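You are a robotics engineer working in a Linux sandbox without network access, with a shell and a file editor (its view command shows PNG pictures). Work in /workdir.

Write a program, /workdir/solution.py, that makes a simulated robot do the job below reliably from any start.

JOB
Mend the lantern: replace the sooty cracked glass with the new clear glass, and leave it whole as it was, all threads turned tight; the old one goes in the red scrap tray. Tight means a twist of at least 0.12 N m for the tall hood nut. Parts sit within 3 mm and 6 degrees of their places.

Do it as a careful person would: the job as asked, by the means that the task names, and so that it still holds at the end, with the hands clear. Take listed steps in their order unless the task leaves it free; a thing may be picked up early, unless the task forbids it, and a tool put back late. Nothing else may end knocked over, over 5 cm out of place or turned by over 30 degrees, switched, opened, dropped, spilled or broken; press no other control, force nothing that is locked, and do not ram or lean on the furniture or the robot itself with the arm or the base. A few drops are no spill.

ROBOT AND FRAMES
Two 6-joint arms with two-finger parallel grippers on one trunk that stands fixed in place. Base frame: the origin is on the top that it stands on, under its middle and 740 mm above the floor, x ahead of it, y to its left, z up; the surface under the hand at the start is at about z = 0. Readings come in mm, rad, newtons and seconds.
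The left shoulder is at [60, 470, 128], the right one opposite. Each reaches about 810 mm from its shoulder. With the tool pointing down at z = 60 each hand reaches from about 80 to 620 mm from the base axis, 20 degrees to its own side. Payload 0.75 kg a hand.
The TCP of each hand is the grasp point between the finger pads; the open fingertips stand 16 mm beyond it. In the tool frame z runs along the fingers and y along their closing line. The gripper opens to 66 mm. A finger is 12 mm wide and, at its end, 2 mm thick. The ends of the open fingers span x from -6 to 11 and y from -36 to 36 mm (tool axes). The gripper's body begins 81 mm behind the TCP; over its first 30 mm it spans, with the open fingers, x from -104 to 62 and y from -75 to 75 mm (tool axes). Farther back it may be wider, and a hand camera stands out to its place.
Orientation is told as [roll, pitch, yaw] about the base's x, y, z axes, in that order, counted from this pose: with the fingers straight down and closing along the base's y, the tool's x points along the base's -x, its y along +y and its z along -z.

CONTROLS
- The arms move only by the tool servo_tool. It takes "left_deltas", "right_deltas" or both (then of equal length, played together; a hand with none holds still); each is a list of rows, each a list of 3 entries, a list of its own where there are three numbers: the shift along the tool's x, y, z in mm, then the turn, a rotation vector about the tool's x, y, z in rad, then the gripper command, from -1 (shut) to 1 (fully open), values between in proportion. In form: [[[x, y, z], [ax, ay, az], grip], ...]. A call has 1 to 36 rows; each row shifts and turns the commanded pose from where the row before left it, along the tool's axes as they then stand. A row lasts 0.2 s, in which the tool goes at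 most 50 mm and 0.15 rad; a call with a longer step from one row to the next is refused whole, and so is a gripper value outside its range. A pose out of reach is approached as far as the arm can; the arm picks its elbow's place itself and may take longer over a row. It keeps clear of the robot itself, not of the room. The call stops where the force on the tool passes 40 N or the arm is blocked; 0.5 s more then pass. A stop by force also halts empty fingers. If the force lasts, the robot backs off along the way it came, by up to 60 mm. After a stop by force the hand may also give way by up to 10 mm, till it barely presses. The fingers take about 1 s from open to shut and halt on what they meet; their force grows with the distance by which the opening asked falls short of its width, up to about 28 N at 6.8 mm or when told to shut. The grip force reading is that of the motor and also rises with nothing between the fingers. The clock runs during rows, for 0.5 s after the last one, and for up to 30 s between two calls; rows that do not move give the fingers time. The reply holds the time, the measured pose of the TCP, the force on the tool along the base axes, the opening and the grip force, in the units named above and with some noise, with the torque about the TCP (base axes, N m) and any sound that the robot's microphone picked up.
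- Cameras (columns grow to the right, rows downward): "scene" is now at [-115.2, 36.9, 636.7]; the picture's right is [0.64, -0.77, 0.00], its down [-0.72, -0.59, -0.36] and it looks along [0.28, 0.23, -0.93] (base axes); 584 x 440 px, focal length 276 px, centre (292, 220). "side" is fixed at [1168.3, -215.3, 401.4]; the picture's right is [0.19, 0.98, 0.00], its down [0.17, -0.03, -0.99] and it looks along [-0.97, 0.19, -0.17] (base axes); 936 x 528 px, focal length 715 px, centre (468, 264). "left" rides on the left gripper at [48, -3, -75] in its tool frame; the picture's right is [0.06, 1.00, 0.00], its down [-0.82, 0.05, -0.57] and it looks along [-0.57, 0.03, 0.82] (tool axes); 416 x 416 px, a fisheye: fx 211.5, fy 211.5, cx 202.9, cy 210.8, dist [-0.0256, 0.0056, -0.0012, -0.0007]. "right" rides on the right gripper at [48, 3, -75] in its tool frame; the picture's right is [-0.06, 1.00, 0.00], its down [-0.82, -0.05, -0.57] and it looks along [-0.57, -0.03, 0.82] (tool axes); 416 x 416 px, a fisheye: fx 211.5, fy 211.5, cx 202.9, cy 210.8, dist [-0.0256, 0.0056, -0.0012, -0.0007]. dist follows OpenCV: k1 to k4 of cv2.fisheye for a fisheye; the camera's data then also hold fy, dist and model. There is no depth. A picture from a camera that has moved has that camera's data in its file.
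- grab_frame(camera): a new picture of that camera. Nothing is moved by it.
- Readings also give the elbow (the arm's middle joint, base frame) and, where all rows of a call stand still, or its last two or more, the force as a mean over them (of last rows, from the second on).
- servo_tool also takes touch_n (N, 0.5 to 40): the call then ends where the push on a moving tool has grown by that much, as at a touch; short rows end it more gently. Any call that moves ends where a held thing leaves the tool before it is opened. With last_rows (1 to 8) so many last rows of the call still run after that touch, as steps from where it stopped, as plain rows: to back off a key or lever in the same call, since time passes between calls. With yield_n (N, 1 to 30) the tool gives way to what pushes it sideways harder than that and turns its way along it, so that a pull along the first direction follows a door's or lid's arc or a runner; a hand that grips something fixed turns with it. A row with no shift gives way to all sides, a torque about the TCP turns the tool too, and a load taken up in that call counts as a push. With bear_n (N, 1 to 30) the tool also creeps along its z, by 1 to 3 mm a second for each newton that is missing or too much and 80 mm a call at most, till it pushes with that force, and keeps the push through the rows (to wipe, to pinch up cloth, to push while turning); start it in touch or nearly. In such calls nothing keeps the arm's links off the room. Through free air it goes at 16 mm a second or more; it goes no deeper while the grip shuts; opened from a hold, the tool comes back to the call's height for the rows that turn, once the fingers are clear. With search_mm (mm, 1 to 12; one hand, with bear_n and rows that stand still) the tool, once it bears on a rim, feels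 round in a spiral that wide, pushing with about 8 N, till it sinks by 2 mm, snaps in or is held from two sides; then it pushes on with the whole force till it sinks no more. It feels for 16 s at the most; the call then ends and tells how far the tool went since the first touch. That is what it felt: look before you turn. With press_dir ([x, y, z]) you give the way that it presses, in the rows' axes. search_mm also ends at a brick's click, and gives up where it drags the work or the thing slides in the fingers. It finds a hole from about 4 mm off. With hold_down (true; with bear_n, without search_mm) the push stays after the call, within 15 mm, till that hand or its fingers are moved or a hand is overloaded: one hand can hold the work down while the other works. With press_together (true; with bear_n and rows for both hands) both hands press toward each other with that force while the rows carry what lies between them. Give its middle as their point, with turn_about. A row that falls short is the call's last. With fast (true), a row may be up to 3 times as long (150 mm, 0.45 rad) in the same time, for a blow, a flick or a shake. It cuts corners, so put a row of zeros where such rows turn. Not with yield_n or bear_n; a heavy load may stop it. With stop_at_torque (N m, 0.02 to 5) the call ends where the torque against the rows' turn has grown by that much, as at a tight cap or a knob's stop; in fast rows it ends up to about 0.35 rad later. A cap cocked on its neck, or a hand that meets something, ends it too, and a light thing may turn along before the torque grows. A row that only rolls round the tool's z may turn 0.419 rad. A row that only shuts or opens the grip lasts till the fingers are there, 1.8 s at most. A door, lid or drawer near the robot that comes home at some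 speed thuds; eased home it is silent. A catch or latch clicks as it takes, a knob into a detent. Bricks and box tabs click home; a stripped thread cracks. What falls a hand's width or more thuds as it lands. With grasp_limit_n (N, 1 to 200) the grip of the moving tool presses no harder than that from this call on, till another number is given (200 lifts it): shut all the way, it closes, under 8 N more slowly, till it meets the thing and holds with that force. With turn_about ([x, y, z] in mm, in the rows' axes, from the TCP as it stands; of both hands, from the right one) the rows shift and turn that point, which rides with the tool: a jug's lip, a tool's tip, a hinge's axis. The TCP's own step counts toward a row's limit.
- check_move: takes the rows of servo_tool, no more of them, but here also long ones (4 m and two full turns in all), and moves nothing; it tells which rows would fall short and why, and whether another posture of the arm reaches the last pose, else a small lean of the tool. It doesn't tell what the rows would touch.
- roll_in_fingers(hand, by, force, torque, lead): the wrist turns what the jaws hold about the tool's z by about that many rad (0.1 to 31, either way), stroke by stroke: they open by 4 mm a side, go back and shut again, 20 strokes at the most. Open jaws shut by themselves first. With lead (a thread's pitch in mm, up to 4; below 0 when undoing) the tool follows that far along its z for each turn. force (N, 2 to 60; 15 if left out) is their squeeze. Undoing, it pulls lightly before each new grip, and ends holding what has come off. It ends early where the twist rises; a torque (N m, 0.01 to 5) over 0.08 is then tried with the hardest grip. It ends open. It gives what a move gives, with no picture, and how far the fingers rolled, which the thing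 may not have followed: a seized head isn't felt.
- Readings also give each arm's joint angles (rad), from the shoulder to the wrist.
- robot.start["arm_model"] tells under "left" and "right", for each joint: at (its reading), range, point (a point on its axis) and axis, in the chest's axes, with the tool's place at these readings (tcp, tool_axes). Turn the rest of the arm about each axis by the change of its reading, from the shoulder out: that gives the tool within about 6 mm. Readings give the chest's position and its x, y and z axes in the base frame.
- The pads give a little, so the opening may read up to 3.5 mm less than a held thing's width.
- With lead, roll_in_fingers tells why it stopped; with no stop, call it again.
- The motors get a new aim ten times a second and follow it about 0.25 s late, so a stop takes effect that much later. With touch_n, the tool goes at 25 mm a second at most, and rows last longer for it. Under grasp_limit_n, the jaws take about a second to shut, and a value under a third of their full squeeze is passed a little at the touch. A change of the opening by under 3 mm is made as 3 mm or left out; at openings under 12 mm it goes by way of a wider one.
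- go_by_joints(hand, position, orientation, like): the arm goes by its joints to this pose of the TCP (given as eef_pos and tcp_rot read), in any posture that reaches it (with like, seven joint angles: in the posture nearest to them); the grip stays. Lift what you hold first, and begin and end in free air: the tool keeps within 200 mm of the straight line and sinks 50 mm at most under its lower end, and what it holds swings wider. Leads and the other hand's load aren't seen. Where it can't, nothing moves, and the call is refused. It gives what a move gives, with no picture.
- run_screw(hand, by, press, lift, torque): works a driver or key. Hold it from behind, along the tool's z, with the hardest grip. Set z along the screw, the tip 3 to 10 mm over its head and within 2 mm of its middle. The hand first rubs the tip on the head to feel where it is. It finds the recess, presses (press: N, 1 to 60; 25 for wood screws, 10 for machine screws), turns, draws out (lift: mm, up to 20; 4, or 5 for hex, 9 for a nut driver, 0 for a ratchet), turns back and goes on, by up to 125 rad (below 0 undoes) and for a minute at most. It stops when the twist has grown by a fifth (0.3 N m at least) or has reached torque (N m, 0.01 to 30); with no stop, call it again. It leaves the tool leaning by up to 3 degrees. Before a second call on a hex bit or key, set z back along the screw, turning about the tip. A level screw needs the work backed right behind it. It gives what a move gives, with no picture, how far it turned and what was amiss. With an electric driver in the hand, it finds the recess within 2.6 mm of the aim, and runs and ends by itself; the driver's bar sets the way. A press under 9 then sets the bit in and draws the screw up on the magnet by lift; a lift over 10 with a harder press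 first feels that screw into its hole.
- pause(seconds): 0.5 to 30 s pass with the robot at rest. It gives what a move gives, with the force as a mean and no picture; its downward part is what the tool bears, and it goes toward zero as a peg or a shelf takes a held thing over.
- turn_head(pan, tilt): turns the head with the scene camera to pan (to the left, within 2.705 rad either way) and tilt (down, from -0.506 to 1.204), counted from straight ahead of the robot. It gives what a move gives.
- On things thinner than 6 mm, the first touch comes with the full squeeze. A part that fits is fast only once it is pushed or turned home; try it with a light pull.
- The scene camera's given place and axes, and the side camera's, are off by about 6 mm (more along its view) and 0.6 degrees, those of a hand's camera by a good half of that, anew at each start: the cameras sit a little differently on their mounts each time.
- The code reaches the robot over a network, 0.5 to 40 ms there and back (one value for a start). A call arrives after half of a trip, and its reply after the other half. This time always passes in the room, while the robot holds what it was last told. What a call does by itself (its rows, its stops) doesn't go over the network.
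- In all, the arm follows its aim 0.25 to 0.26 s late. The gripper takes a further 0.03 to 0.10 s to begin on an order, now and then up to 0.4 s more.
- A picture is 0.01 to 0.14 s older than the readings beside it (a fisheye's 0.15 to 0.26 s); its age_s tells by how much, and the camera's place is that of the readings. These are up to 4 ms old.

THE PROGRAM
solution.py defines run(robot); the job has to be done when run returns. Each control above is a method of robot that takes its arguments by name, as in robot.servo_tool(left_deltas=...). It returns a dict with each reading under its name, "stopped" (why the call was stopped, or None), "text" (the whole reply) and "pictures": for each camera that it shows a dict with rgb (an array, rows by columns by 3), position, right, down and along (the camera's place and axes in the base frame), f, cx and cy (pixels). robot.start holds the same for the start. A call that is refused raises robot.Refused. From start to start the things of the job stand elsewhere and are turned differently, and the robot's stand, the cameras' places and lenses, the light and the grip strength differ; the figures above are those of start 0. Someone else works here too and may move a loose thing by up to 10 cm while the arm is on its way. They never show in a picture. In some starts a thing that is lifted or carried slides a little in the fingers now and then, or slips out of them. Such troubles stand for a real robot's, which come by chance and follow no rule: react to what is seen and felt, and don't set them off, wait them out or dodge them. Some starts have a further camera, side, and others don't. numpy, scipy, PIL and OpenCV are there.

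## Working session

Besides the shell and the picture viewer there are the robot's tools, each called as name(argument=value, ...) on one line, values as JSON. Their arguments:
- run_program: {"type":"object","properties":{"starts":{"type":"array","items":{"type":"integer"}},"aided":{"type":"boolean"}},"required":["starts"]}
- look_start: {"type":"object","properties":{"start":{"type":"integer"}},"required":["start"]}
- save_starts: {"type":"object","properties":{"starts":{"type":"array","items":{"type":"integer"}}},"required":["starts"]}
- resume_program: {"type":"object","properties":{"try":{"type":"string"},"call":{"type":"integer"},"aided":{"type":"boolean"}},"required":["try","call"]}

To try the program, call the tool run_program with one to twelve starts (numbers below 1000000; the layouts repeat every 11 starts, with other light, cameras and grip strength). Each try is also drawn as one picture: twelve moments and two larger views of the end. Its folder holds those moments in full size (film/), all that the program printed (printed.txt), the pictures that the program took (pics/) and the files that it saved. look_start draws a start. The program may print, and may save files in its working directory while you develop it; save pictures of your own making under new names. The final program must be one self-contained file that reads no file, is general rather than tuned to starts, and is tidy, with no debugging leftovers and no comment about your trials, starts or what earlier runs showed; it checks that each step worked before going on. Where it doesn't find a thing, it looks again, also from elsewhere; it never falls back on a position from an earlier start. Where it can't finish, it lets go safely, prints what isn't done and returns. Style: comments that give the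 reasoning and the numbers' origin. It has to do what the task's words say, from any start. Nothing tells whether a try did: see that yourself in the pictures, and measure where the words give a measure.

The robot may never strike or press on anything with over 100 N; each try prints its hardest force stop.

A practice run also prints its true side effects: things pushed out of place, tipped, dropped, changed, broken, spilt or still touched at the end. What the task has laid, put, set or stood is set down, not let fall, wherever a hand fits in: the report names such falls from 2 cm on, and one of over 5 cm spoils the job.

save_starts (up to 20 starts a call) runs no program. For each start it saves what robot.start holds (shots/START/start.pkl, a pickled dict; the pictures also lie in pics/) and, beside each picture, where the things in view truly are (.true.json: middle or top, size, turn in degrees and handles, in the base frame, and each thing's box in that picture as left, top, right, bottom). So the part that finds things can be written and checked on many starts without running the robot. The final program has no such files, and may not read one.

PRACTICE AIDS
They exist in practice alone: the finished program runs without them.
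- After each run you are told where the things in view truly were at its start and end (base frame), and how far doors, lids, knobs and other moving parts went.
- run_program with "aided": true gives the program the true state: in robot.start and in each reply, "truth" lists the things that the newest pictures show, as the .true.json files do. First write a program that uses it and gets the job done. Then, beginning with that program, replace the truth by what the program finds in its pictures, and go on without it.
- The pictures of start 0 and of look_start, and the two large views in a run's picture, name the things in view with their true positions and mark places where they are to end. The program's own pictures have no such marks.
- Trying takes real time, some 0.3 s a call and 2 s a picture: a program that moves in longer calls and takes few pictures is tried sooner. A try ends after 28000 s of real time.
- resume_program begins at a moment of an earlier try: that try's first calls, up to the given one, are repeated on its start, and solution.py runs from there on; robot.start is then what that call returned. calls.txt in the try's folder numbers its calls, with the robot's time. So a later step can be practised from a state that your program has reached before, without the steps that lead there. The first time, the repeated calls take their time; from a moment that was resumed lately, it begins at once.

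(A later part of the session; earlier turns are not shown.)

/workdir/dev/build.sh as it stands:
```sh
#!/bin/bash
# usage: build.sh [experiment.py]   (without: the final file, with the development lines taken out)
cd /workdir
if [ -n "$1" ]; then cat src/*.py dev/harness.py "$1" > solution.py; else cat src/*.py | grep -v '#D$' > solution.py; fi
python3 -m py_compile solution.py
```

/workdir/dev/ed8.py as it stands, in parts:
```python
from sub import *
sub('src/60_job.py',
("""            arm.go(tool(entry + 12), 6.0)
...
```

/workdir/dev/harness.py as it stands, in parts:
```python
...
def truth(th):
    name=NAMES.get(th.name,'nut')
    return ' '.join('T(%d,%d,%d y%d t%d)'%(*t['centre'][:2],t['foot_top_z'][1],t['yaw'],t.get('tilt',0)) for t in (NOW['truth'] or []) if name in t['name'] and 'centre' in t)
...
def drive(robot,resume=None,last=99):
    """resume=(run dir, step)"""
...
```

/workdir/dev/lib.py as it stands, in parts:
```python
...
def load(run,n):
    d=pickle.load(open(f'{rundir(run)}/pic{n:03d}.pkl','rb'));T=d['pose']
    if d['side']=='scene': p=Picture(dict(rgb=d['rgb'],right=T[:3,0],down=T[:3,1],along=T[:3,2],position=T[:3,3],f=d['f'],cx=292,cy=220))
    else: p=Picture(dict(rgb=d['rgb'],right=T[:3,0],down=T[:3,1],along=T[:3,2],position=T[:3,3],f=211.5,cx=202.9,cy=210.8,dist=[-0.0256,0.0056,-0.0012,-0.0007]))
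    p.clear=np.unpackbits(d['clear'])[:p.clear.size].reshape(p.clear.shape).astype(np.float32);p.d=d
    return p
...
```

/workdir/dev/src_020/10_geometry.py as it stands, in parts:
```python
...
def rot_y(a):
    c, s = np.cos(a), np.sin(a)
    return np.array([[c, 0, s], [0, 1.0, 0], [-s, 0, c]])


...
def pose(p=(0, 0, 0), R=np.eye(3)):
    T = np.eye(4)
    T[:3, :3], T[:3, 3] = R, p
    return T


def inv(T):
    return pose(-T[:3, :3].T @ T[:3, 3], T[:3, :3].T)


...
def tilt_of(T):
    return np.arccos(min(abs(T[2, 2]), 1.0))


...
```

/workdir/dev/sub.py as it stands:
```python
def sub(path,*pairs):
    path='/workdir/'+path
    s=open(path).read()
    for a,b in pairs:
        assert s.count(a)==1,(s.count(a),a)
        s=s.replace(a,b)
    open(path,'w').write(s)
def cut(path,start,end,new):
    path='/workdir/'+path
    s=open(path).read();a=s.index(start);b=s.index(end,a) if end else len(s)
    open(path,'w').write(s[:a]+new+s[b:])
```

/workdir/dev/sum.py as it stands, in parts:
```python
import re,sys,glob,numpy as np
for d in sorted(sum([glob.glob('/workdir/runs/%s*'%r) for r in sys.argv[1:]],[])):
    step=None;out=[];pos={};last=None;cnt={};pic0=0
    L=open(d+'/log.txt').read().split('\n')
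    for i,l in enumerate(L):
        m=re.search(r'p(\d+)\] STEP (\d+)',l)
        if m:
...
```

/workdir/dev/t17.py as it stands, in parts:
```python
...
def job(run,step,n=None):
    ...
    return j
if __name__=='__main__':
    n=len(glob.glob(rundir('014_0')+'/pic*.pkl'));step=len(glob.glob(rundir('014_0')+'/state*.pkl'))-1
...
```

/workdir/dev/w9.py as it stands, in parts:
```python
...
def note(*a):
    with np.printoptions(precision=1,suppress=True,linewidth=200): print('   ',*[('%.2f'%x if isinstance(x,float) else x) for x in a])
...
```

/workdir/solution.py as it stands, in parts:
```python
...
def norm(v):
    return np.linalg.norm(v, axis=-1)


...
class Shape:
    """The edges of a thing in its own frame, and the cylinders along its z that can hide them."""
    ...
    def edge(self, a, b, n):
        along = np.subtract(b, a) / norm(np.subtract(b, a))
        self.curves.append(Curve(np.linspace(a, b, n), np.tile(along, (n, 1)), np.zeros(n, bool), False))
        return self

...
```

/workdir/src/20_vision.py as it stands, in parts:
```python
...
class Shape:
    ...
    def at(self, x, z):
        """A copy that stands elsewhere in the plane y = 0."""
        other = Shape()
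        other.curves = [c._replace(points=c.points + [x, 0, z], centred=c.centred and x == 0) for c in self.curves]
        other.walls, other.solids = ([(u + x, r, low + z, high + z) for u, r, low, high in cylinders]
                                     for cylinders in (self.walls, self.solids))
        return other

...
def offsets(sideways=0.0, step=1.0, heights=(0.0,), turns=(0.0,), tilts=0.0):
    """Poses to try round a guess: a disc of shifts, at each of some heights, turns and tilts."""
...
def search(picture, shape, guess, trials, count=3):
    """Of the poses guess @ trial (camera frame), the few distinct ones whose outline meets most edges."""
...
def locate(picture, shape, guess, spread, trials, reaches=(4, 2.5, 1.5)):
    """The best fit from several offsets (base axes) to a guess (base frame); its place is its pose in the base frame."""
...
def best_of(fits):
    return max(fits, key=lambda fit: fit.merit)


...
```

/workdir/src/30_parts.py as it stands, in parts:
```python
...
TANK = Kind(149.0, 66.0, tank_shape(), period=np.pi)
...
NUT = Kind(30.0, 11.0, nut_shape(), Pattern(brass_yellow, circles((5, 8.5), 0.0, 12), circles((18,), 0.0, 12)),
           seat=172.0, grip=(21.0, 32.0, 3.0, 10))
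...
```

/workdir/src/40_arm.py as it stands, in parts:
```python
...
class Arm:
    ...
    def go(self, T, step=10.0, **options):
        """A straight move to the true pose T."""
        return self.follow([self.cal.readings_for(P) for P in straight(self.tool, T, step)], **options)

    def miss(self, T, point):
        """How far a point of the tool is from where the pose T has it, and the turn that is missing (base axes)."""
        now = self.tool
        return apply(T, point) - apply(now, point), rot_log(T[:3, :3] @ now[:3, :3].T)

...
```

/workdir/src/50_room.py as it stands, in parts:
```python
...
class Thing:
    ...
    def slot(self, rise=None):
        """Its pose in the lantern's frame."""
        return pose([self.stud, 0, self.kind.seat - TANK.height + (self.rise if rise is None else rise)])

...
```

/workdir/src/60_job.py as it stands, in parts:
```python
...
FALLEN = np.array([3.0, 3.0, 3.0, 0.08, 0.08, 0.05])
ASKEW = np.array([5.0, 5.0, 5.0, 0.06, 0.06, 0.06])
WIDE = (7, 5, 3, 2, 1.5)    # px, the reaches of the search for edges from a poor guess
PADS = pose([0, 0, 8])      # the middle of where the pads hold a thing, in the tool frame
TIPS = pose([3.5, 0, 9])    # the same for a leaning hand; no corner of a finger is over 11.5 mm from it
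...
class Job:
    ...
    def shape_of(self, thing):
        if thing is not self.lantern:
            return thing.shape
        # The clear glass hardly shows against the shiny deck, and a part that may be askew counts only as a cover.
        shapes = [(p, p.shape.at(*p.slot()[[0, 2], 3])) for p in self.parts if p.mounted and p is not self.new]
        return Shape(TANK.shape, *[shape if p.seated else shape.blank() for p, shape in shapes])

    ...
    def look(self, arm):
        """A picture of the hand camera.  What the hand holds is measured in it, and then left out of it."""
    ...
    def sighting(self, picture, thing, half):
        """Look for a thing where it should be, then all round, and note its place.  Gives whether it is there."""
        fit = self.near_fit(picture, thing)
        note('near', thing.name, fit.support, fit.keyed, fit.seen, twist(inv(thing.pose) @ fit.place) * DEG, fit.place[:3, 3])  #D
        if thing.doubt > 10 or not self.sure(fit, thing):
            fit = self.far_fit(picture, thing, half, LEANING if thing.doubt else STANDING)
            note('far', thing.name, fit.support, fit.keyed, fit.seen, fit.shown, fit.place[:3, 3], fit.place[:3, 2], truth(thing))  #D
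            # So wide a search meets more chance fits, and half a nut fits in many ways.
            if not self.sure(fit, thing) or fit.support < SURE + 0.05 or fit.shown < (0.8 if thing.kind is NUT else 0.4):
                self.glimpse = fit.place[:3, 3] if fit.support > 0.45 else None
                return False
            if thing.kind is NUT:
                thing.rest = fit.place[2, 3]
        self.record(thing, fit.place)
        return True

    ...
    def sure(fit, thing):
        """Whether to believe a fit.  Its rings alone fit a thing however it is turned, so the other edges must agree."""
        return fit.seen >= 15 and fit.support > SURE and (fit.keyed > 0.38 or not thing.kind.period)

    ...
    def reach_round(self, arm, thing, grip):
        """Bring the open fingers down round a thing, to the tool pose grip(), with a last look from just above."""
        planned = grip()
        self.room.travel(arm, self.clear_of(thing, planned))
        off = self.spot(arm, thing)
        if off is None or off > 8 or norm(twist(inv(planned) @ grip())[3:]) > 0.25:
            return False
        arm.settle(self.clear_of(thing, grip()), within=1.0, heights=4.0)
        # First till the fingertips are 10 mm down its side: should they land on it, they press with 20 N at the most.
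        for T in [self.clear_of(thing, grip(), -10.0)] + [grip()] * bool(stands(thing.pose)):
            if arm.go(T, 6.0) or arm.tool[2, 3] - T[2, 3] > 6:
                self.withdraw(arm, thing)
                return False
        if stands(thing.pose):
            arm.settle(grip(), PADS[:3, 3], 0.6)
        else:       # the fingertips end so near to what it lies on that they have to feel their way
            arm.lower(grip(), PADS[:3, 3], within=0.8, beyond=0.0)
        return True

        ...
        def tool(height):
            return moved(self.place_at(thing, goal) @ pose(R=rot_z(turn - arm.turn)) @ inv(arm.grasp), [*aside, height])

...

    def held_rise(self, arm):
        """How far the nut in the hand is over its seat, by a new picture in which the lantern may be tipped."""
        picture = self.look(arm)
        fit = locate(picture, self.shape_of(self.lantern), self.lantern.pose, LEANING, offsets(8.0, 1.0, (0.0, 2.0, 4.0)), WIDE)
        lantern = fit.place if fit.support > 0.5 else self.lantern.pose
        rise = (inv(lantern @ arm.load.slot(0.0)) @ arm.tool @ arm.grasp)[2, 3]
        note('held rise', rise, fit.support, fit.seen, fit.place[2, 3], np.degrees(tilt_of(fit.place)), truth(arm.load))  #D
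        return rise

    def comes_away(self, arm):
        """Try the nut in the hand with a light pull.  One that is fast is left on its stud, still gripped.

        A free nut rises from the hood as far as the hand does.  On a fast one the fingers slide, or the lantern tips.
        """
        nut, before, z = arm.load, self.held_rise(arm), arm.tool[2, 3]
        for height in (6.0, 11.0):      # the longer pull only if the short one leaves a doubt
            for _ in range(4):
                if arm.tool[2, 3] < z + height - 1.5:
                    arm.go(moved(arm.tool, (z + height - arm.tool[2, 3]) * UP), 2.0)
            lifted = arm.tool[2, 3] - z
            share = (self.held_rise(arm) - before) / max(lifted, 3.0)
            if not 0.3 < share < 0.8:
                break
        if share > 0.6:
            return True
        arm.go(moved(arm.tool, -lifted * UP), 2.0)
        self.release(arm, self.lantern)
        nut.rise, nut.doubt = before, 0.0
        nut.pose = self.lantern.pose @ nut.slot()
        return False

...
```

```bash
cd /workdir/dev && cat > w10.py <<'EOF'
from t17 import *
import re,sys
def cases(runs):
    for d in sorted(sum([glob.glob('/workdir/runs/%s*'%r) for r in runs],[])):
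        run=d.split('/')[-1].replace('start','');step=0
        for l in open(d+'/log.txt'):
            m=re.search(r'STEP (\d+)',l)
            if m: step=int(m.group(1))
            m=re.search(r'p(\d+)\] held rise (\S+)',l)
            if m: yield run,step,int(m.group(1)),float(m.group(2)),re.findall(r'T\((-?\d+),(-?\d+),(\d+) y-?\d+ t(\d+)',l)
def anchored(j,arm,picture,lat):
    nut=arm.load;held=arm.tool@arm.grasp
    stud=j.lantern.pose@pose([nut.stud,0,0])
    guess=pose([*held[:2,3],stud[2,3]],stud[:3,:3])
    shape=j.shape_of(j.lantern).at(-nut.stud,0.0)
    best=best_of(locate(picture,shape,guess@pose(R=rot_y(t)),np.array([lat,lat,5,0.03,0.08,0.05]),offsets(heights=(0.,2.,4.,6.),turns=(-0.04,0,0.04)),WIDE) for t in (0,-0.05*np.sign(nut.stud)))
    return (inv(best.place)@held)[2,3]-(NUT.seat-TANK.height),best
if __name__=='__main__':
  for run,step,n,old,T in cases(sys.argv[1:]):
    j=job(run,step,n);arm=[a for a in j.arms if a.load][0];arm.look=lambda:load(run,n)
    pic=j.look(arm);held=arm.tool@arm.grasp
    t=min(T,key=lambda t:np.hypot(int(t[0])-held[0,3],int(t[1])-held[1,3])) if T else None
    out=[]
    for lat in (0.1,0.3):
        r,f=anchored(j,arm,pic,lat);out.append('%5.1f s%.2f n%d t%.1f'%(r,f.support,f.seen,np.degrees(tilt_of(f.place))))
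    print(run,step,n,'true',t and (int(t[2])-172,'t'+t[3]),'hand %.1f'%(held[2,3]-172),'old %.1f |'%old,' | '.join(out),flush=True)
EOF
(python3 w10.py 021 > w10a.txt &) ; python3 w10.py 020 > w10b.txt; sleep 5; cat w10a.txt
```

```text
021_44 2 17 true (5, 't1') hand 4.0 old 4.4 |   4.9 s0.90 n111 t1.4 |   4.4 s0.95 n110 t1.0
021_44 2 18 true (11, 't1') hand 10.5 old 10.5 |  14.0 s0.77 n128 t4.0 |  10.6 s0.93 n122 t1.0
021_44 3 32 true (5, 't0') hand 4.9 old 3.3 |   3.1 s0.79 n159 t0.9 |   3.2 s0.75 n158 t0.7
021_44 3 33 true (11, 't0') hand 11.2 old 9.7 |  10.1 s0.71 n157 t0.7 |   9.9 s0.75 n155 t0.5
021_44 10 81 true (5, 't0') hand 4.2 old 4.2 |   4.2 s0.97 n92 t0.9 |   4.1 s0.97 n92 t0.8
021_44 10 82 true (4, 't0') hand 3.7 old 3.6 |   3.7 s0.85 n122 t0.6 |   3.6 s0.86 n122 t0.5
021_44 10 83 true (5, 't0') hand 4.7 old 3.9 |   3.9 s0.86 n127 t0.3 |   3.9 s0.86 n127 t0.3
021_44 12 96 true (5, 't0') hand 5.1 old 5.4 |   5.5 s0.74 n148 t0.6 |   5.4 s0.74 n148 t0.5
021_44 12 97 true (4, 't0') hand 4.3 old 4.2 |   3.7 s0.78 n114 t0.6 |   4.2 s0.84 n112 t0.3
021_44 12 98 true (7, 't2') hand 7.0 old 4.3 |   3.2 s0.63 n125 t2.7 |   3.8 s0.77 n122 t1.9
021_50 2 18 true (5, 't1') hand 5.0 old 4.8 |   4.8 s0.94 n107 t0.4 |   4.8 s0.94 n107 t0.4
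021_50 2 19 true (11, 't2') hand 10.9 old 10.8 |  14.2 s0.82 n121 t3.7 |  10.9 s0.94 n120 t0.6
021_50 3 37 true (5, 't0') hand 4.8 old 6.0 |   6.2 s1.00 n81 t1.7 |   6.2 s1.00 n81 t1.7
021_50 3 38 true (11, 't1') hand 10.3 old 11.8 |  11.2 s0.99 n88 t1.2 |  11.2 s0.99 n88 t1.2
021_50 10 101 true (6, 't1') hand 5.7 old 5.6 |   5.4 s0.99 n91 t0.9 |   5.3 s0.98 n91 t0.8
021_50 10 102 true (6, 't3') hand 5.1 old 6.3 |   6.5 s0.99 n78 t2.1 |   6.2 s0.99 n77 t1.7
021_50 10 103 true (10, 't1') hand 9.5 old 9.9 |   7.9 s0.99 n83 t1.2 |   8.7 s1.00 n83 t0.7
021_50 10 104 true (15, 't1') hand 13.8 old 13.6 |  12.1 s0.99 n93 t1.1 |  12.7 s0.99 n93 t0.5
021_50 10 106 true (5, 't0') hand 4.7 old 3.6 |   5.1 s0.95 n98 t1.0 |   4.3 s0.94 n98 t0.3
021_50 10 107 true (4, 't0') hand 3.8 old 4.9 |   4.3 s1.00 n76 t1.1 |   4.3 s1.00 n76 t1.1
021_50 10 108 true (4, 't0') hand 4.3 old 5.8 |   4.3 s1.00 n81 t1.0 |   4.5 s1.00 n82 t1.1
021_50 12 121 true (5, 't0') hand 4.7 old 5.4 |   5.1 s1.00 n72 t0.9 |   5.3 s1.00 n72 t1.0
021_50 12 122 true (4, 't0') hand 3.9 old 3.8 |   3.8 s0.80 n130 t0.1 |   3.8 s0.82 n131 t0.1
021_50 12 123 true (7, 't1') hand 7.2 old 4.5 |   4.5 s0.84 n140 t1.3 |   4.5 s0.81 n140 t1.3
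021_53 2 16 true (4, 't0') hand 4.6 old 3.3 |   3.3 s0.80 n134 t0.3 |   3.2 s0.82 n137 t0.3
021_53 2 17 true (5, 't1') hand 5.8 old 3.6 |   3.6 s0.82 n137 t0.6 |   3.7 s0.83 n138 t0.6
021_53 2 19 true (5, 't0') hand 4.7 old 3.7 |   3.6 s0.80 n133 t0.4 |   3.6 s0.85 n136 t0.2
021_53 2 20 true (11, 't1') hand 10.7 old 10.0 |  10.1 s0.83 n132 t0.4 |  10.1 s0.84 n131 t0.4
021_53 3 33 true (5, 't0') hand 4.5 old 3.8 |   3.5 s0.96 n105 t0.5 |   3.5 s0.95 n105 t0.5
021_53 3 34 true (13, 't6') hand 11.3 old 10.5 |  17.0 s0.72 n112 t4.6 |  11.7 s0.90 n111 t0.7
021_53 10 85 true (5, 't0') hand 4.6 old 4.1 |   4.0 s0.85 n138 t0.1 |   4.0 s0.85 n138 t0.2
021_53 10 86 true (4, 't0') hand 4.8 old 4.5 |   4.4 s0.79 n157 t0.2 |   4.5 s0.80 n157 t0.2
021_53 10 87 true (7, 't1') hand 7.4 old 4.6 |   4.7 s0.80 n164 t0.9 |   4.6 s0.77 n164 t0.9
021_53 12 100 true (5, 't0') hand 4.7 old 3.5 |   4.3 s0.93 n83 t0.9 |   3.9 s0.94 n82 t0.7
021_53 12 101 true (4, 't0') hand 3.8 old 1.2 |   3.5 s0.99 n74 t1.8 |   3.4 s0.99 n74 t1.8
021_53 12 102 true (9, 't2') hand 7.9 old 9.5 |   2.4 s1.00 n76 t3.3 |   2.4 s1.00 n76 t3.3
021_53 12 108 true (5, 't0') hand 4.7 old 3.6 |   3.9 s0.93 n119 t1.1 |   3.7 s0.96 n120 t1.0
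021_53 12 109 true (4, 't0') hand 4.4 old 3.2 |   3.7 s0.98 n86 t1.4 |   3.6 s0.98 n87 t1.5
021_53 12 115 true (4, 't0') hand 3.4 old 3.1 |   4.0 s1.00 n76 t1.3 |   3.5 s0.99 n76 t1.0
021_53 12 116 true (3, 't0') hand 3.3 old 2.8 |   3.0 s0.99 n74 t1.7 |   3.1 s0.99 n75 t1.6
021_53 12 117 true (9, 't3') hand 8.8 old 2.3 |   1.6 s1.00 n75 t4.8 |   1.8 s1.00 n76 t4.7
021_54 2 17 true (5, 't0') hand 5.2 old 4.4 |   4.5 s0.87 n144 t0.1 |   4.5 s0.88 n144 t0.1
021_54 2 18 true (11, 't4') hand 11.0 old 10.2 |  10.4 s0.82 n150 t0.6 |  10.3 s0.89 n148 t0.3
021_54 3 42 true (6, 't3') hand 5.5 old 5.6 |   5.4 s0.90 n119 t0.3 |   5.5 s0.92 n119 t0.4
021_54 3 43 true (12, 't5') hand 10.6 old 10.7 |  10.1 s0.80 n122 t0.7 |  10.6 s0.89 n122 t0.7
021_54 10 96 true (5, 't0') hand 5.3 old 4.1 |   4.3 s0.70 n136 t0.7 |   4.1 s0.90 n137 t0.5
021_54 10 97 true (4, 't0') hand 4.2 old 4.4 |   6.3 s0.84 n112 t2.2 |   4.7 s0.84 n113 t1.1
021_54 10 98 true (4, 't0') hand 4.5 old 4.4 |   6.2 s0.87 n117 t1.9 |   4.8 s0.88 n117 t0.9
021_54 12 111 true (5, 't0') hand 4.1 old 4.2 |   3.9 s0.96 n133 t0.4 |   4.2 s0.95 n133 t0.6
021_54 12 112 true (4, 't0') hand 4.1 old 4.5 |   4.5 s0.84 n129 t0.6 |   4.5 s0.84 n129 t0.6
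021_54 12 113 true (6, 't1') hand 6.1 old 5.0 |   5.0 s0.87 n135 t0.6 |   4.9 s0.87 n134 t0.5
021_55 2 18 true (5, 't0') hand 4.5 old 5.3 |   4.4 s0.97 n80 t0.6 |   5.0 s0.99 n82 t1.1
021_55 2 19 true (11, 't1') hand 10.5 old 10.9 |  10.6 s0.99 n95 t0.9 |  10.8 s0.99 n95 t1.0
021_55 3 33 true (5, 't1') hand 5.3 old 3.6 |   3.3 s0.78 n142 t1.1 |   3.6 s0.77 n141 t0.7
021_55 3 34 true (10, 't1') hand 10.2 old 8.4 |   8.8 s0.76 n142 t1.0 |   8.5 s0.80 n142 t1.1
021_55 10 85 true (5, 't0') hand 4.5 old 4.6 |   3.8 s0.98 n83 t0.3 |   4.2 s0.98 n82 t0.4
021_55 10 86 true (4, 't0') hand 3.9 old 3.9 |   3.8 s0.89 n127 t0.4 |   3.8 s0.90 n127 t0.4
021_55 10 87 true (5, 't0') hand 4.4 old 3.9 |   3.8 s0.88 n129 t0.4 |   3.8 s0.88 n129 t0.3
021_55 12 100 true (5, 't0') hand 5.0 old 3.6 |   3.7 s0.72 n145 t0.6 |   3.7 s0.72 n145 t0.6
021_55 12 101 true (4, 't0') hand 3.9 old 3.7 |   3.5 s0.83 n132 t0.5 |   3.4 s0.88 n133 t0.5
021_55 12 102 true (6, 't1') hand 5.8 old 4.1 |   3.3 s0.73 n155 t1.8 |   3.8 s0.88 n154 t1.4
021_56 2 17 true (5, 't0') hand 5.2 old 3.8 |   5.0 s0.87 n122 t0.3 |   4.9 s0.89 n122 t0.3
021_56 2 18 true (10, 't1') hand 10.1 old 10.0 |   9.6 s0.81 n125 t0.4 |   9.9 s0.86 n123 t0.2
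021_56 3 33 true (5, 't1') hand 5.5 old 5.7 |   6.2 s0.93 n125 t0.9 |   5.7 s0.93 n126 t0.7
021_56 3 34 true (13, 't1') hand 12.3 old 11.9 |  13.9 s0.82 n135 t1.6 |  12.4 s0.93 n135 t0.5
021_56 10 87 true (5, 't0') hand 5.1 old 4.2 |   5.0 s0.83 n123 t0.5 |   4.1 s0.84 n124 t0.8
021_56 10 88 true (4, 't0') hand 4.3 old 4.1 |   4.3 s0.79 n157 t0.1 |   4.2 s0.78 n156 t0.1
021_56 10 89 true (9, 't2') hand 8.9 old 5.2 |   5.3 s0.80 n167 t2.1 |   5.2 s0.81 n166 t2.1
021_56 12 102 true (5, 't0') hand 4.9 old 3.6 |   3.7 s0.87 n85 t1.1 |   3.6 s0.87 n85 t1.0
021_56 12 103 true (4, 't0') hand 4.4 old 3.2 |   3.5 s1.00 n61 t0.4 |   3.4 s1.00 n61 t0.6
021_56 12 104 true (10, 't3') hand 10.2 old 3.4 |   2.3 s1.00 n62 t5.0 |   2.5 s1.00 n62 t4.7
021_57 2 17 true (5, 't0') hand 4.1 old 3.8 |   3.9 s0.93 n131 t0.2 |   3.8 s0.95 n133 t0.0
021_57 2 18 true (12, 't0') hand 11.3 old 10.7 |  10.8 s0.92 n134 t0.2 |  10.7 s0.92 n134 t0.1
021_57 3 31 true (5, 't0') hand 4.9 old 4.8 |   4.5 s0.97 n129 t0.2 |   4.9 s0.97 n130 t0.4
021_57 3 32 true (12, 't1') hand 10.9 old 10.7 |  10.6 s0.86 n132 t0.6 |  10.9 s0.93 n134 t0.2
021_57 10 90 true (5, 't0') hand 4.9 old 4.6 |   4.6 s0.95 n131 t0.5 |   4.6 s0.95 n131 t0.5
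021_57 10 91 true (4, 't0') hand 4.3 old 5.1 |   5.1 s0.80 n143 t0.6 |   5.1 s0.84 n142 t0.5
021_57 10 92 true (9, 't2') hand 8.8 old 5.1 |   6.0 s0.66 n158 t1.9 |   5.2 s0.69 n157 t1.8
021_57 12 105 true (5, 't0') hand 4.5 old 4.3 |   4.5 s0.96 n119 t0.3 |   4.4 s0.96 n119 t0.3
021_57 12 106 true (4, 't0') hand 3.9 old 1.4 |   3.9 s1.00 n78 t0.6 |   3.8 s1.00 n78 t0.4
021_57 12 107 true (4, 't0') hand 4.1 old 0.9 |   4.0 s1.00 n82 t0.7 |   3.9 s1.00 n82 t0.5
021_58 2 16 true (4, 't0') hand 3.8 old 3.3 |   3.2 s0.78 n143 t0.5 |   3.3 s0.85 n143 t0.3
021_58 2 17 true (6, 't1') hand 6.2 old 3.9 |   3.9 s0.81 n149 t0.9 |   3.9 s0.85 n149 t0.9
021_58 2 19 true (5, 't1') hand 4.1 old 3.6 |   3.6 s0.86 n140 t0.5 |   3.6 s0.88 n142 t0.3
021_58 2 20 true (11, 't1') hand 10.1 old 9.5 |   9.4 s0.81 n145 t0.3 |   9.5 s0.88 n143 t0.1
021_58 3 33 true (5, 't0') hand 4.4 old 3.9 |   3.4 s0.87 n130 t0.6 |   3.4 s0.91 n129 t0.5
021_58 3 34 true (11, 't3') hand 9.3 old 8.7 |   8.6 s0.69 n128 t2.3 |   8.9 s0.79 n132 t1.1
021_58 10 107 true (5, 't0') hand 4.8 old 4.9 |   4.9 s0.82 n142 t0.5 |   5.0 s0.87 n142 t0.6
021_58 10 108 true (4, 't0') hand 4.7 old 5.9 |   5.9 s0.75 n170 t0.9 |   5.9 s0.77 n169 t0.8
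021_58 10 109 true (9, 't2') hand 9.2 old 6.0 |   6.2 s0.65 n175 t1.9 |   6.2 s0.70 n176 t1.5
021_58 12 122 true (5, 't0') hand 4.4 old 3.9 |   3.7 s0.93 n123 t0.3 |   3.8 s0.93 n122 t0.2
021_58 12 123 true (4, 't0') hand 3.8 old 4.9 |   3.2 s0.96 n90 t0.3 |   3.4 s0.97 n90 t0.4
021_58 12 124 true (9, 't2') hand 8.3 old 3.4 |   2.0 s0.95 n96 t3.9 |   2.9 s0.95 n98 t2.9
```

```bash
cd /workdir/dev && cat w10b.txt | cut -c1-140 | awk '{print}' | sed 's/ | .* | / | /' | head -110
```

```text
020_44 2 17 true (5, 't0') hand 4.5 old 4.6 |   4.7 s0.97 n103 t1.1
020_44 2 18 true (10, 't0') hand 9.5 old 9.7 |   9.7 s0.95 n112 t1.0
020_44 3 32 true (6, 't3') hand 5.5 old 3.7 |   3.7 s0.74 n159 t0.6
020_44 3 33 true (12, 't3') hand 11.2 old 9.3 |   9.4 s0.73 n153 t0.6
020_45 2 17 true (5, 't1') hand 5.4 old 5.2 |   5.2 s0.84 n123 t0.7
020_45 2 18 true (14, 't0') hand 13.7 old 13.7 |  13.7 s0.84 n127 t0.4
020_45 3 32 true (5, 't0') hand 4.7 old 4.7 |   4.6 s0.92 n115 t0.5
020_45 3 33 true (11, 't0') hand 10.2 old 9.9 |  10.3 s0.90 n121 t0.3
020_45 10 84 true (20, 't0') hand 20.5 old 19.9 |  20.1 s0.85 n136 t0.4
020_45 10 85 true (20, 't0') hand 20.5 old 20.0 |  20.1 s0.85 n136 t0.4
020_45 10 86 true (27, 't0') hand 27.5 old 27.0 |  27.0 s0.80 n141 t0.4
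020_45 10 88 true (5, 't0') hand 5.1 old 4.8 |   4.9 s0.84 n129 t0.8
020_45 10 89 true (4, 't0') hand 4.6 old 3.4 |   3.3 s0.66 n156 t0.5
020_45 10 90 true (8, 't2') hand 8.0 old 3.7 |   3.6 s0.67 n163 t2.0
020_45 12 103 true (5, 't0') hand 4.3 old 4.1 |   4.2 s0.93 n116 t0.8
020_45 12 104 true (4, 't0') hand 3.7 old 1.1 |   2.8 s1.00 n71 t0.4
020_45 12 105 true (4, 't0') hand 3.9 old 1.0 |   2.7 s1.00 n75 t0.6
020_46 2 16 true (4, 't0') hand 3.7 old 3.2 |   3.1 s0.90 n143 t0.1
020_46 2 17 true (5, 't0') hand 4.8 old 3.5 |   3.6 s0.94 n149 t0.2
020_46 2 19 true (5, 't0') hand 4.8 old 4.2 |   4.3 s0.91 n141 t0.2
020_46 2 20 true (12, 't1') hand 10.8 old 10.5 |  10.4 s0.86 n142 t0.1
020_46 3 34 true (5, 't1') hand 4.3 old 4.4 |   4.7 s0.94 n130 t0.4
020_46 3 35 true (10, 't1') hand 9.4 old 9.2 |   9.4 s0.93 n134 t0.3
020_46 10 91 true (5, 't0') hand 4.2 old 3.7 |   3.7 s0.89 n145 t0.6
020_46 10 92 true (4, 't0') hand 4.2 old 4.2 |   4.3 s0.80 n169 t0.5
020_46 10 93 true (7, 't1') hand 7.1 old 4.7 |   4.6 s0.80 n174 t1.3
020_46 12 106 true (5, 't0') hand 4.2 old 4.3 |   4.3 s0.94 n142 t0.5
020_46 12 107 true (4, 't0') hand 3.7 old 5.8 |   3.6 s1.00 n83 t1.6
020_46 12 108 true (4, 't0') hand 4.3 old 6.2 |   3.8 s1.00 n86 t1.6
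020_47 2 16 true (4, 't0') hand 4.0 old 3.3 |   3.3 s0.92 n142 t0.0
020_47 2 17 true (6, 't1') hand 5.7 old 3.5 |   3.5 s0.87 n149 t0.9
020_47 2 19 true (5, 't0') hand 4.6 old 3.9 |   3.9 s0.89 n145 t0.3
020_47 2 20 true (12, 't0') hand 11.4 old 10.8 |  10.9 s0.86 n146 t0.1
020_47 3 33 true (5, 't1') hand 4.8 old 4.4 |   4.2 s0.95 n113 t0.2
020_47 3 34 true (12, 't1') hand 10.9 old 10.5 |  10.8 s0.94 n120 t0.2
020_47 10 96 true (5, 't0') hand 4.2 old 4.3 |   4.3 s0.90 n149 t0.2
020_47 10 97 true (4, 't0') hand 4.3 old 3.8 |   3.7 s0.78 n170 t0.1
020_47 10 98 true (9, 't2') hand 8.8 old 4.0 |   4.2 s0.70 n178 t2.5
020_47 12 111 true (5, 't0') hand 4.5 old 3.7 |   3.8 s0.98 n93 t0.4
020_47 12 112 true (4, 't0') hand 3.8 old 4.9 |   3.5 s1.00 n83 t0.9
020_47 12 113 true (6, 't1') hand 5.5 old 5.4 |   3.6 s1.00 n86 t0.8
020_48 2 18 true (5, 't0') hand 5.2 old 5.1 |   5.1 s0.92 n130 t0.1
020_48 2 19 true (12, 't0') hand 11.9 old 11.8 |  11.8 s0.94 n131 t0.3
020_48 3 33 true (5, 't0') hand 5.0 old 5.0 |   5.1 s0.91 n121 t0.4
020_48 3 34 true (11, 't0') hand 11.2 old 10.7 |  10.8 s0.93 n123 t0.3
020_48 10 89 true (5, 't0') hand 4.6 old 4.3 |   4.3 s0.88 n134 t0.2
020_48 10 90 true (4, 't0') hand 3.6 old 3.7 |   3.8 s0.90 n135 t0.6
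020_48 10 91 true (5, 't0') hand 4.3 old 4.3 |   4.3 s0.90 n139 t0.5
020_48 12 104 true (5, 't0') hand 4.9 old 4.7 |   4.5 s0.94 n160 t0.3
020_48 12 105 true (4, 't0') hand 4.4 old 3.9 |   4.0 s0.93 n137 t0.6
020_48 12 106 true (9, 't2') hand 9.0 old 4.3 |   4.3 s0.86 n148 t2.4
020_49 2 16 true (4, 't0') hand 4.8 old 4.9 |   4.9 s0.79 n217 t0.3
020_49 2 17 true (7, 't2') hand 7.9 old 5.0 |   5.2 s0.79 n225 t1.6
020_49 2 19 true (5, 't0') hand 5.1 old 5.5 |   5.6 s0.73 n215 t0.5
020_49 2 20 true (10, 't0') hand 10.3 old 10.7 |  10.7 s0.72 n218 t0.4
020_49 3 33 true (5, 't0') hand 4.2 old 2.5 |   4.1 s1.00 n82 t1.7
020_49 3 34 true (11, 't1') hand 10.1 old 14.7 |  12.5 s1.00 n85 t4.0
020_49 10 88 true (5, 't0') hand 5.3 old 6.0 |   6.2 s0.64 n159 t0.6
020_49 10 89 true (5, 't0') hand 5.6 old 5.5 |   5.7 s0.82 n137 t0.3
020_49 10 90 true (6, 't1') hand 6.4 old 5.5 |   5.4 s0.80 n145 t0.5
020_49 12 104 true (5, 't0') hand 4.2 old 4.5 |   4.3 s0.98 n84 t1.2
020_49 12 105 true (4, 't0') hand 4.9 old 3.9 |   3.9 s0.93 n88 t0.3
020_49 12 106 true (9, 't2') hand 9.6 old 4.0 |   3.8 s0.94 n108 t2.7
020_50 2 17 true (5, 't1') hand 4.8 old 4.7 |   4.6 s0.92 n117 t0.5
020_50 2 18 true (10, 't1') hand 9.8 old 9.7 |   9.7 s0.93 n128 t0.5
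020_50 3 35 true (4, 't0') hand 4.8 old 5.7 |   5.0 s0.99 n81 t0.7
020_50 3 36 true (7, 't1') hand 7.7 old 6.7 |   5.3 s1.00 n90 t1.3
020_50 3 38 true (5, 't0') hand 4.6 old 5.8 |   5.4 s0.98 n83 t1.2
020_50 3 39 true (11, 't0') hand 10.6 old 11.9 |  12.2 s1.00 n87 t2.0
020_51 2 17 true (4, 't0') hand 3.5 old 3.1 |   3.2 s0.90 n127 t0.3
020_51 2 18 true (5, 't0') hand 3.9 old 3.1 |   3.1 s0.88 n131 t0.1
020_51 2 20 true (5, 't0') hand 3.9 old 3.9 |   3.8 s0.89 n130 t0.3
020_51 2 21 true (11, 't1') hand 10.6 old 10.3 |  10.4 s0.85 n129 t0.3
020_51 3 34 true (5, 't1') hand 5.1 old 4.6 |   4.6 s0.95 n133 t0.2
020_51 3 35 true (12, 't1') hand 11.6 old 10.6 |  11.0 s0.92 n136 t0.1
020_51 10 79 true (10, 't1') hand 9.2 old 8.4 |   8.4 s0.85 n144 t0.3
020_51 10 80 true (10, 't1') hand 9.3 old 8.5 |   8.5 s0.83 n144 t0.4
020_51 10 81 true (17, 't1') hand 16.3 old 15.4 |  15.5 s0.81 n149 t0.3
020_51 10 83 true (5, 't0') hand 4.2 old 3.1 |   3.2 s0.85 n142 t0.5
020_51 10 84 true (4, 't0') hand 4.5 old 2.9 |   2.8 s0.82 n159 t0.5
020_51 10 85 true (8, 't2') hand 7.9 old 3.2 |   3.1 s0.81 n168 t1.9
020_51 12 98 true (5, 't0') hand 4.9 old 4.6 |   5.4 s0.93 n72 t0.9
020_51 12 99 true (4, 't0') hand 3.7 old 1.5 |   4.1 s1.00 n64 t1.5
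020_51 12 100 true (7, 't1') hand 6.4 old 2.0 |   3.3 s1.00 n67 t1.2
020_52 2 17 true (5, 't0') hand 4.5 old 3.6 |   3.7 s0.85 n134 t0.1
020_52 2 18 true (11, 't0') hand 11.0 old 10.1 |  10.1 s0.86 n138 t0.3
020_52 3 31 true (5, 't0') hand 4.9 old 4.0 |   4.4 s0.93 n114 t0.2
020_52 3 32 true (11, 't0') hand 10.5 old 9.6 |  10.6 s0.94 n121 t0.6
020_52 10 84 true (5, 't0') hand 4.4 old 3.3 |   3.3 s0.86 n142 t0.5
020_52 10 85 true (4, 't0') hand 4.2 old 2.5 |   2.7 s0.87 n162 t0.5
020_52 10 86 true (10, 't3') hand 9.7 old 3.5 |   3.6 s0.76 n168 t2.9
020_52 12 99 true (5, 't0') hand 4.5 old 5.4 |   5.4 s0.96 n95 t1.0
020_52 12 100 true (4, 't0') hand 4.2 old 5.2 |   4.9 s1.00 n80 t1.7
020_52 12 101 true (8, 't2') hand 7.9 old 4.6 |   4.1 s0.98 n86 t1.3
020_53 2 18 true (4, 't0') hand 4.2 old 3.3 |   3.2 s0.89 n132 t0.2
020_53 2 19 true (6, 't1') hand 6.7 old 3.6 |   3.6 s0.86 n138 t1.0
020_53 2 21 true (5, 't0') hand 4.9 old 3.9 |   3.8 s0.86 n133 t0.4
020_53 2 22 true (13, 't3') hand 12.1 old 11.1 |  11.1 s0.88 n137 t0.6
020_53 3 36 true (6, 't0') hand 5.7 old 5.0 |   5.2 s0.96 n93 t0.2
020_53 3 37 true (13, 't1') hand 11.5 old 10.4 |  12.5 s0.85 n107 t1.2
020_54 2 18 true (5, 't0') hand 5.6 old 4.3 |   4.7 s0.93 n140 t0.1
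020_54 2 19 true (10, 't0') hand 10.3 old 9.3 |   9.3 s0.90 n147 t0.2
020_54 3 33 true (6, 't1') hand 5.7 old 5.8 |   6.0 s0.92 n120 t0.6
020_54 3 34 true (12, 't1') hand 11.6 old 11.7 |  12.1 s0.93 n119 t0.7
```

```bash
cd /workdir && awk '/STEP 6/{f=1} /STEP 7/{f=0} f' runs/021_start58/log.txt | cut -c1-220 | grep -v "  cal\|fingers\|^.*sight" | head -70
```

```text
[332 426s p46] STEP 6 put the old glass in the tray real 837 cpu 21
[332 426s p46] bring old glass left [150.  10.]
[335 438s p47] near lantern 0.69 0.54 383 [-0.7 -0.3  0.   0.3  0.1 -0.2] [ 72.5 154.4 148.9]
[335 438s p47]   own old glass 0.81 167 [-0.  -0.1 -0.7 -0.1  0.1 -0. ]
[335 438s p47] grip old glass 0.63 0.00 0.00
[339 443s p48] near lantern 0.73 0.48 353 [ 0.   0.1 -0.3 -0.2 -0.  -0.3] [ 72.6 154.5 148.6]
[339 443s p48]   own old glass 0.86 167 [-0.   0.  -0.1 -0.  -0.1 -0. ]
[346 450s p48] shut p [ 72.2 154.5 125.7] tilt [ 0.1 -0.5] roll 0.51 F [ 0.4 -5.3  0.4] tw 0.023 w 57.40 14.90
[349 457s p49]   held old glass 0.90 114 [-0.1 -0.4  0.3  0.2 -0.3  0. ] 57.40
[352 463s p50]   held old glass 0.90 114 [ 0.1  0.  -0.1  0.1 -0.2 -0. ] 57.40
[365 474s p50]   steered [-0.5 -1.3 -2.3] [-0.3  0.3  0.1]
[370 477s p50]   trace 0.2 1.0 -18.2 0 | -1.3 -2.5 -13.9 -2 | 1.0 1.3 -11.9 -0 | -1.1 0.4 -10.9 -0 | -1.1 -0.3 -8.6 2 | -0.3 -0.1 -7.9 -1 | 0.4 0.9 -6.1 -1 | -0.1 1.3 -5.7 1 | -0.4 -2.2 -2.0 2 | -1.0 0.2 -1.7 3 | -1.0 0.
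[370 477s p50] lowered -0.4 p [150.5   9.8  59.7] tilt [0.2 0. ] roll 0.11 F [-0.2  5.   0.6] tw -0.003 w 57.40 15.30
[374 481s p51] near old glass 0.80 0.00 167 [-0.1  0.2  0.1 -0.5  0.8 -0. ] [150.6   9.6  69.7]
[374 481s p51] left old glass [150.6   9.6  69.7] False T(146,8,70 y106 t0) T(68,152,149 y119 t0)
[374 481s p51] bring old glass right tray
[397 530s p58] near tray 1.00 1.00 138 [ 0.2 -0.4 -0.1 -0.  -0.4  0.1] [ 230.  -240.2   24.8]
[400 535s p59] near old glass 0.62 0.00 167 [ -2.5 -12.8  -2.5  -7.3   6.6   0. ] [137.6   8.8  67.3]
[400 535s p59] grip old glass 0.16 -0.26 0.00
[404 539s p60] near old glass 0.53 0.00 167 [  0.3   3.8  -0.3 -10.3  -1.5  -0. ] [133.9   9.7  67.7]
[404 539s p60] far old glass 0.82 0.00 167 1.00 [135.5   7.1  73.7] [0. 0. 1.] T(146,8,70 y106 t0)
[404 539s p60] bring old glass right tray
[407 554s p61] near tray 1.00 1.00 137 [-0.4 -0.2  0.1  0.   0.2 -0. ] [ 230.3 -240.4   25. ]
[410 559s p62] near old glass 0.95 0.00 167 [-0.   0.1 -0.5  0.9  0.4  0. ] [135.5   7.2  73.2]
[410 559s p62] grip old glass 0.30 -0.26 0.00
[414 563s p63] near old glass 0.81 0.00 167 [ 0.2 -0.1  0.5 -0.4 -0.1  0. ] [135.7   7.4  73.7]
[419 568s p63] bring old glass right tray
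[422 574s p64] near tray 1.00 1.00 140 [ 0.3 -0.1  0.2  0.4  0.2 -0. ] [ 230.2 -240.2   25.1]
[425 580s p65] near old glass 0.93 0.00 167 [-0.1  0.1 -0.7 -0.  -0.1  0. ] [135.6   7.3  73. ]
[425 580s p65] grip old glass 0.31 -0.26 0.00
[429 583s p66] near old glass 0.78 0.00 167 [-0.  -0.2  0.3  0.2 -0.   0. ] [135.7   7.2  73.4]
[434 588s p66] bring old glass right tray
[437 594s p67] near tray 1.00 1.00 142 [ 0.   0.2 -0.2 -0.1 -0.1  0.1] [ 230.  -240.3   24.9]
[440 600s p68] near old glass 0.93 0.00 167 [-0.  -0.1 -0.3 -0.2  0.   0. ] [135.8   7.2  73.1]
[440 600s p68] grip old glass 0.31 -0.26 0.00
[444 604s p69] near old glass 0.84 0.00 167 [ 0.1  0.3  0.3 -0.   0.3  0. ] [135.6   7.4  73.4]
[449 609s p69] shut p [135.    7.3  64.2] tilt [-0.3 -0.6] roll 0.26 F [1.1 7.5 0.5] tw 0.031 w 56.20 15.10
[452 613s p70]   held old glass 0.88 115 [ 0.5 -0.1 -0.   0.1 -0.3  0. ] 56.20
[455 618s p71]   held old glass 0.93 116 [ 2.2 -0.4 -2.5  0.3  2.  -0. ] 55.70
[455 618s p71] near tray 1.00 1.00 90 [-0.7  0.4 -0.3 -1.1  0.2  0.7] [ 230.  -241.1   24.6]
[458 621s p72]   held old glass 0.91 117 [-0.1 -0.   0.1  0.1  0.   0. ] 55.70
[462 625s p72]   steered [-0.4  0.  -3.4] [-0.3  0.   0.2]
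[465 627s p72]   trace -0.5 0.9 -5.8 -1 | -0.3 -0.8 -5.0 3 | -0.4 0.0 -3.4 3 | -0.2 0.4 -1.8 7 | -0.7 -0.3 -1.7 12
[465 627s p72] lowered 1.8 p [ 228.9 -243.3   68.9] tilt [1.3 1.9] roll -0.07 F [3.7 3.6 5.5] tw -0.071 w 55.70 13.60
[469 632s p73] near old glass 0.84 0.00 167 [ 0.1 -0.1  0.5  1.3  1.5 -0. ] [ 230.6 -241.3   76.3]
[469 632s p73] left old glass [ 230.6 -241.3   76.3] False T(240,-241,74 y100 t0) T(68,152,149 y119 t0)
```

```bash
cd /workdir/dev && cp -r ../src src_021 && python3 - <<'EOF'
from sub import *
cut('src/60_job.py','    def held_rise(self, arm):','    def comes_away(','''    def held_rise(self, arm):
        """How far the nut in the hand is over its seat, by a new picture in which the lantern may be tipped.

        The brim alone looks the same tipped as shifted, so the fit keeps the stud under the nut.
        """
        picture, nut = self.look(arm), arm.load
        held, stud = arm.tool @ arm.grasp, self.lantern.pose @ pose([nut.stud, 0, 0])
        shape, guess = self.shape_of(self.lantern).at(-nut.stud, 0.0), pose([*held[:2, 3], stud[2, 3]], stud[:3, :3])
        trials = offsets(heights=(0.0, 2.0, 4.0, 6.0), turns=(-0.04, 0.0, 0.04))
        fit = best_of(locate(picture, shape, guess @ pose(R=rot_y(tip)), TIPPED, trials, WIDE)
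                      for tip in (0.0, -0.05 * np.sign(nut.stud)))
        rise = (inv(fit.place if fit.support > 0.5 else stud) @ held)[2, 3] - nut.slot(0.0)[2, 3]
        note('held rise', rise, fit.support, fit.seen, fit.place[2, 3], np.degrees(tilt_of(fit.place)), truth(nut))  #D
        return rise

''')
sub('src/60_job.py',('''ASKEW = np.array([5.0, 5.0, 5.0, 0.06, 0.06, 0.06])
''','''ASKEW = np.array([5.0, 5.0, 5.0, 0.06, 0.06, 0.06])
TIPPED = np.array([0.35, 0.35, 5.0, 0.03, 0.08, 0.05])     # the lantern, about a stud that is in a held nut
'''),
('''            if arm.go(T, 6.0) or arm.tool[2, 3] - T[2, 3] > 6:
''','''            note('  from', arm.miss(T, PADS[:3, 3])[0], arm.force)  #D
            if arm.go(T, 6.0) or arm.tool[2, 3] - T[2, 3] > 6:
                note('  BLOCKED', arm.miss(T, PADS[:3, 3])[0], np.degrees(arm.miss(T, PADS[:3, 3])[1]), arm.force, truth(thing))  #D
'''))
EOF
cat > all.py <<'EOF'
def run(robot):
    drive(robot)
EOF
cat > r1.py <<'EOF'
def run(robot):
    drive(robot,resume=('021_start58',6),last=6)
EOF
cd .. && dev/build.sh dev/r1.py && grep -n "STEP 6" runs/021_start58/log.txt
```

```text
138:[332 426s p46] STEP 6 put the old glass in the tray real 837 cpu 21
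```

resume_program(try="021_start58", call=332, aided=true)

```text
start 58: the program ran to its end; ended at 595 s after 105 calls; force stops 0; side effects: none; picture: runs/022_start58/film.png
truly, at the start (base frame, mm): lantern tank middle [68.0, 150.0, 75.0], turned 117.0 degrees; new clear glass middle [-241.0, 177.0, 43.0], turned 59.0 degrees; green hood middle [66.0, 149.0, 154.0], turned 117.0 degrees; tall hood nut middle [90.0, 103.0, 157.0], turned 117.0 degrees; tall hood nut middle [42.0, 195.0, 157.0], turned 117.0 degrees; sooty cracked glass middle [66.0, 149.0, 101.0], turned 117.0 degrees; scrap top [239.0, -240.0, 4.0], turned 116.0 degrees; red scrap tray middle [239.0, -240.0, 13.0], turned 116.0 degrees
truly, at the end (base frame, mm): lantern tank middle [68.0, 152.0, 75.0], turned 119.0 degrees; new clear glass middle [-241.0, 177.0, 43.0], turned 59.0 degrees; chimney collar middle [365.0, 40.0, 10.0], turned 120.0 degrees; green hood middle [253.0, 187.0, 15.0], turned 120.0 degrees; tall hood nut middle [255.0, 38.0, 15.0], turned -7.0 degrees; tall hood nut middle [383.0, 139.0, 15.0], turned 36.0 degrees; sooty cracked glass middle [241.0, -241.0, 39.0], turned 100.0 degrees; scrap top [239.0, -240.0, 4.0], turned 116.0 degrees; red scrap tray middle [239.0, -240.0, 13.0], turned 116.0 degrees; lantern leaflet middle [-187.0, -132.0, 133.0], turned 142.0 degrees
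```

```bash
cd /workdir && cut -c1-220 runs/022_start58/log.txt | grep -v "  cal\|fingers\|^.*sight" | sed -n 12,60p
```

```text
[350 464s p4]   held old glass 0.90 116 [ 0.1  0.1  0.   0.1  0.3 -0. ] 57.40
[360 473s p4]   steered [ 1.  -0.1 -1.1] [-0.  -0.1  0. ]
[364 476s p4]   trace 1.2 -1.3 -15.6 -2 | 0.4 0.9 -15.2 2 | -0.5 -2.5 -11.1 3 | 0.1 -0.5 -8.8 0 | 0.2 -0.3 -6.2 0 | 0.5 -0.5 -3.9 2 | 1.0 -0.1 -1.1 -0 | 0.5 -0.1 0.5 4 | 0.5 -0.0 0.5 8 | 0.5 0.1 0.5 11
[364 476s p4] lowered -0.5 p [149.7   9.9  60.3] tilt [ 0.2 -0.4] roll 0.11 F [-0.5  2.7  5.7] tw 0.074 w 57.40 15.10
[368 480s p5] near old glass 0.84 0.00 167 [-0.2 -0.4  0.2 -0.1  0.8 -0. ] [149.1  10.3  69.8]
[368 480s p5] left old glass [149.1  10.3  69.8] False T(144,9,70 y105 t0) T(68,152,149 y119 t0)
[368 480s p5] bring old glass right tray
[391 531s p12] near tray 1.00 1.00 138 [ 0.3 -0.8  0.4  0.2 -0.1  0.2] [ 229.8 -240.4   25.3]
[394 537s p13] near old glass 0.63 0.00 167 [ -2.4 -13.1  -2.2  -7.    7.2  -0. ] [135.8   9.3  67.6]
[394 537s p13] grip old glass 0.16 -0.26 0.00
[398 541s p14] near old glass 0.55 0.00 167 [ 1.   0.5  1.6 -5.   1.9  0. ] [135.8  10.2  69.3]
[398 541s p14] far old glass 0.85 0.00 167 1.00 [133.6   7.4  74.5] [0. 0. 1.] T(144,9,70 y105 t0)
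[398 541s p14] bring old glass right tray
[401 554s p15] near tray 0.99 0.99 137 [-0.1  0.2 -0.  -0.1 -0.2 -0.1] [ 229.7 -240.5   25.3]
[404 559s p16] near old glass 0.95 0.00 167 [ 0.2 -0.2 -0.3  0.7  0.7  0. ] [133.8   7.3  74.2]
[404 559s p16] grip old glass 0.30 -0.26 0.00
[408 563s p17] near old glass 0.84 0.00 167 [-0.2 -0.2  0.3 -0.4 -0.3  0. ] [133.9   7.1  74.5]
[409 564s p17]   from [ -0.1   0.3 -18.7] [-1.  -5.3  2.6]
[410 566s p17]   from [ -1.5   0.2 -14.9] [0.4 0.5 3.7]
[418 572s p17] shut p [133.4   7.   65.6] tilt [-0.5  0.1] roll 0.26 F [ 0.1  2.2 -1.5] tw 0.013 w 56.20 14.90
[421 576s p18]   held old glass 0.87 115 [ 0.7 -0.1  0.2  0.1  0.1 -0. ] 56.20
[424 582s p19]   held old glass 0.95 117 [ 2.2 -0.5 -1.8  0.5  1.5 -0. ] 55.70
[424 582s p19] near tray 0.99 0.99 91 [-1.1  0.3 -0.7 -1.1  0.4  0.6] [ 229.9 -241.6   24.6]
[427 585s p20]   held old glass 0.91 117 [-0.1 -0.   0.1  0.1  0.   0. ] 55.70
[431 589s p20]   steered [-0.6  0.1 -2.1] [-0.  -0.2  0.1]
[433 591s p20]   trace 0.7 0.6 -4.5 -2 | 0.3 -0.5 -3.8 1 | -0.6 0.1 -2.1 3 | -1.4 -0.8 -2.1 9
[433 591s p20] lowered 2.1 p [ 229.7 -243.5   68.6] tilt [1.  1.5] roll -0.07 F [0.2 1.5 0. ] tw 0.010 w 55.70 16.50
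[437 595s p21] near old glass 0.83 0.00 167 [-0.  -0.1  0.5  0.9  1.1  0. ] [ 231.6 -241.2   76.5]
[437 595s p21] left old glass [ 231.6 -241.2   76.5] False T(241,-241,74 y100 t0) T(68,152,149 y119 t0)
[437 595s p21] STEP 7 put on the new glass real 266 cpu 31
```

```bash
cd /workdir && cat > src/00_head.py <<'EOF'
"""Mend the lantern: nuts, hood and collar off, the sooty glass into the tray, the clear one in, and all back on, tight.

The arms' readings are off by several millimetres and degrees, while the holes of hood and collar have 0.4 mm
of play on their studs.  So the head camera only finds things roughly.  Each arm then learns its own errors from
its hand camera, and every grip and every setting down is aimed from a picture taken just before it, and checked
by one taken just after.  A thing that has been moved, has slipped, or sits askew is found and handled anew.
"""
EOF
cat > src/35_fingers.py <<'EOF'

# One finger in the tool frame, with y counted outward from its pad, as the hand camera shows it: three sharp
# edges (their ends, and how many points to fit), and an outline that covers all of it.
FINGER_EDGES = (((6.32, 0.0, 15.46), (1.16, 0.0, 15.3), 6), ((8.99, 3.2, 12.34), (16.43, 19.63, -24.95), 24),
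                ((-2.34, 0.24, 12.18), (-21.8, 5.69, -40.51), 30))
FINGER_OUTLINE = np.array([(-1.2, 0, 15.4), (8.4, 0, 15.6), (8.4, 1.9, 15.4), (18, 23, -33), (22, 60, -33),
                           (22, 110, -70), (-20, 60, -75), (-26, 4, -75), (-26, 6.8, -52)])


def finger_edges(width):
    """Both fingers at this opening."""
    shape = Shape()
    for s in (-1, 1):
        for a, b, n in FINGER_EDGES:
            shape.edge(*[(x, s * (y + width / 2), z) for x, y, z in (a, b)], n)
    return shape


EOF
cd dev && python3 - <<'EOF'
from sub import *
sub('src/60_job.py',('''        if thing.doubt > 10 or not self.sure(fit, thing):
''','''        strayed = fit.support < 0.7 and norm(fit.place[:2, 3] - thing.pose[:2, 3]) > 10     # at the end of its search
        if thing.doubt > 10 or strayed or not self.sure(fit, thing):
'''))
EOF
cd .. && dev/build.sh && awk 'length>120{c++} length>124{d++} END{print c,d,NR}' solution.py; awk 'length>120{print FILENAME": "FNR": "length}' src/*.py | wc -l; python3 -m pyflakes solution.py 2>&1 | head; grep -n -i "start [0-9]\|trial\b\|earlier run\|practice" solution.py | head -20; dev/build.sh dev/all.py
```

```text
30 8 2098
36
python3.13: No module named pyflakes
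407:    """Of the poses guess @ trial (camera frame), the few distinct ones whose outline meets most edges."""
```

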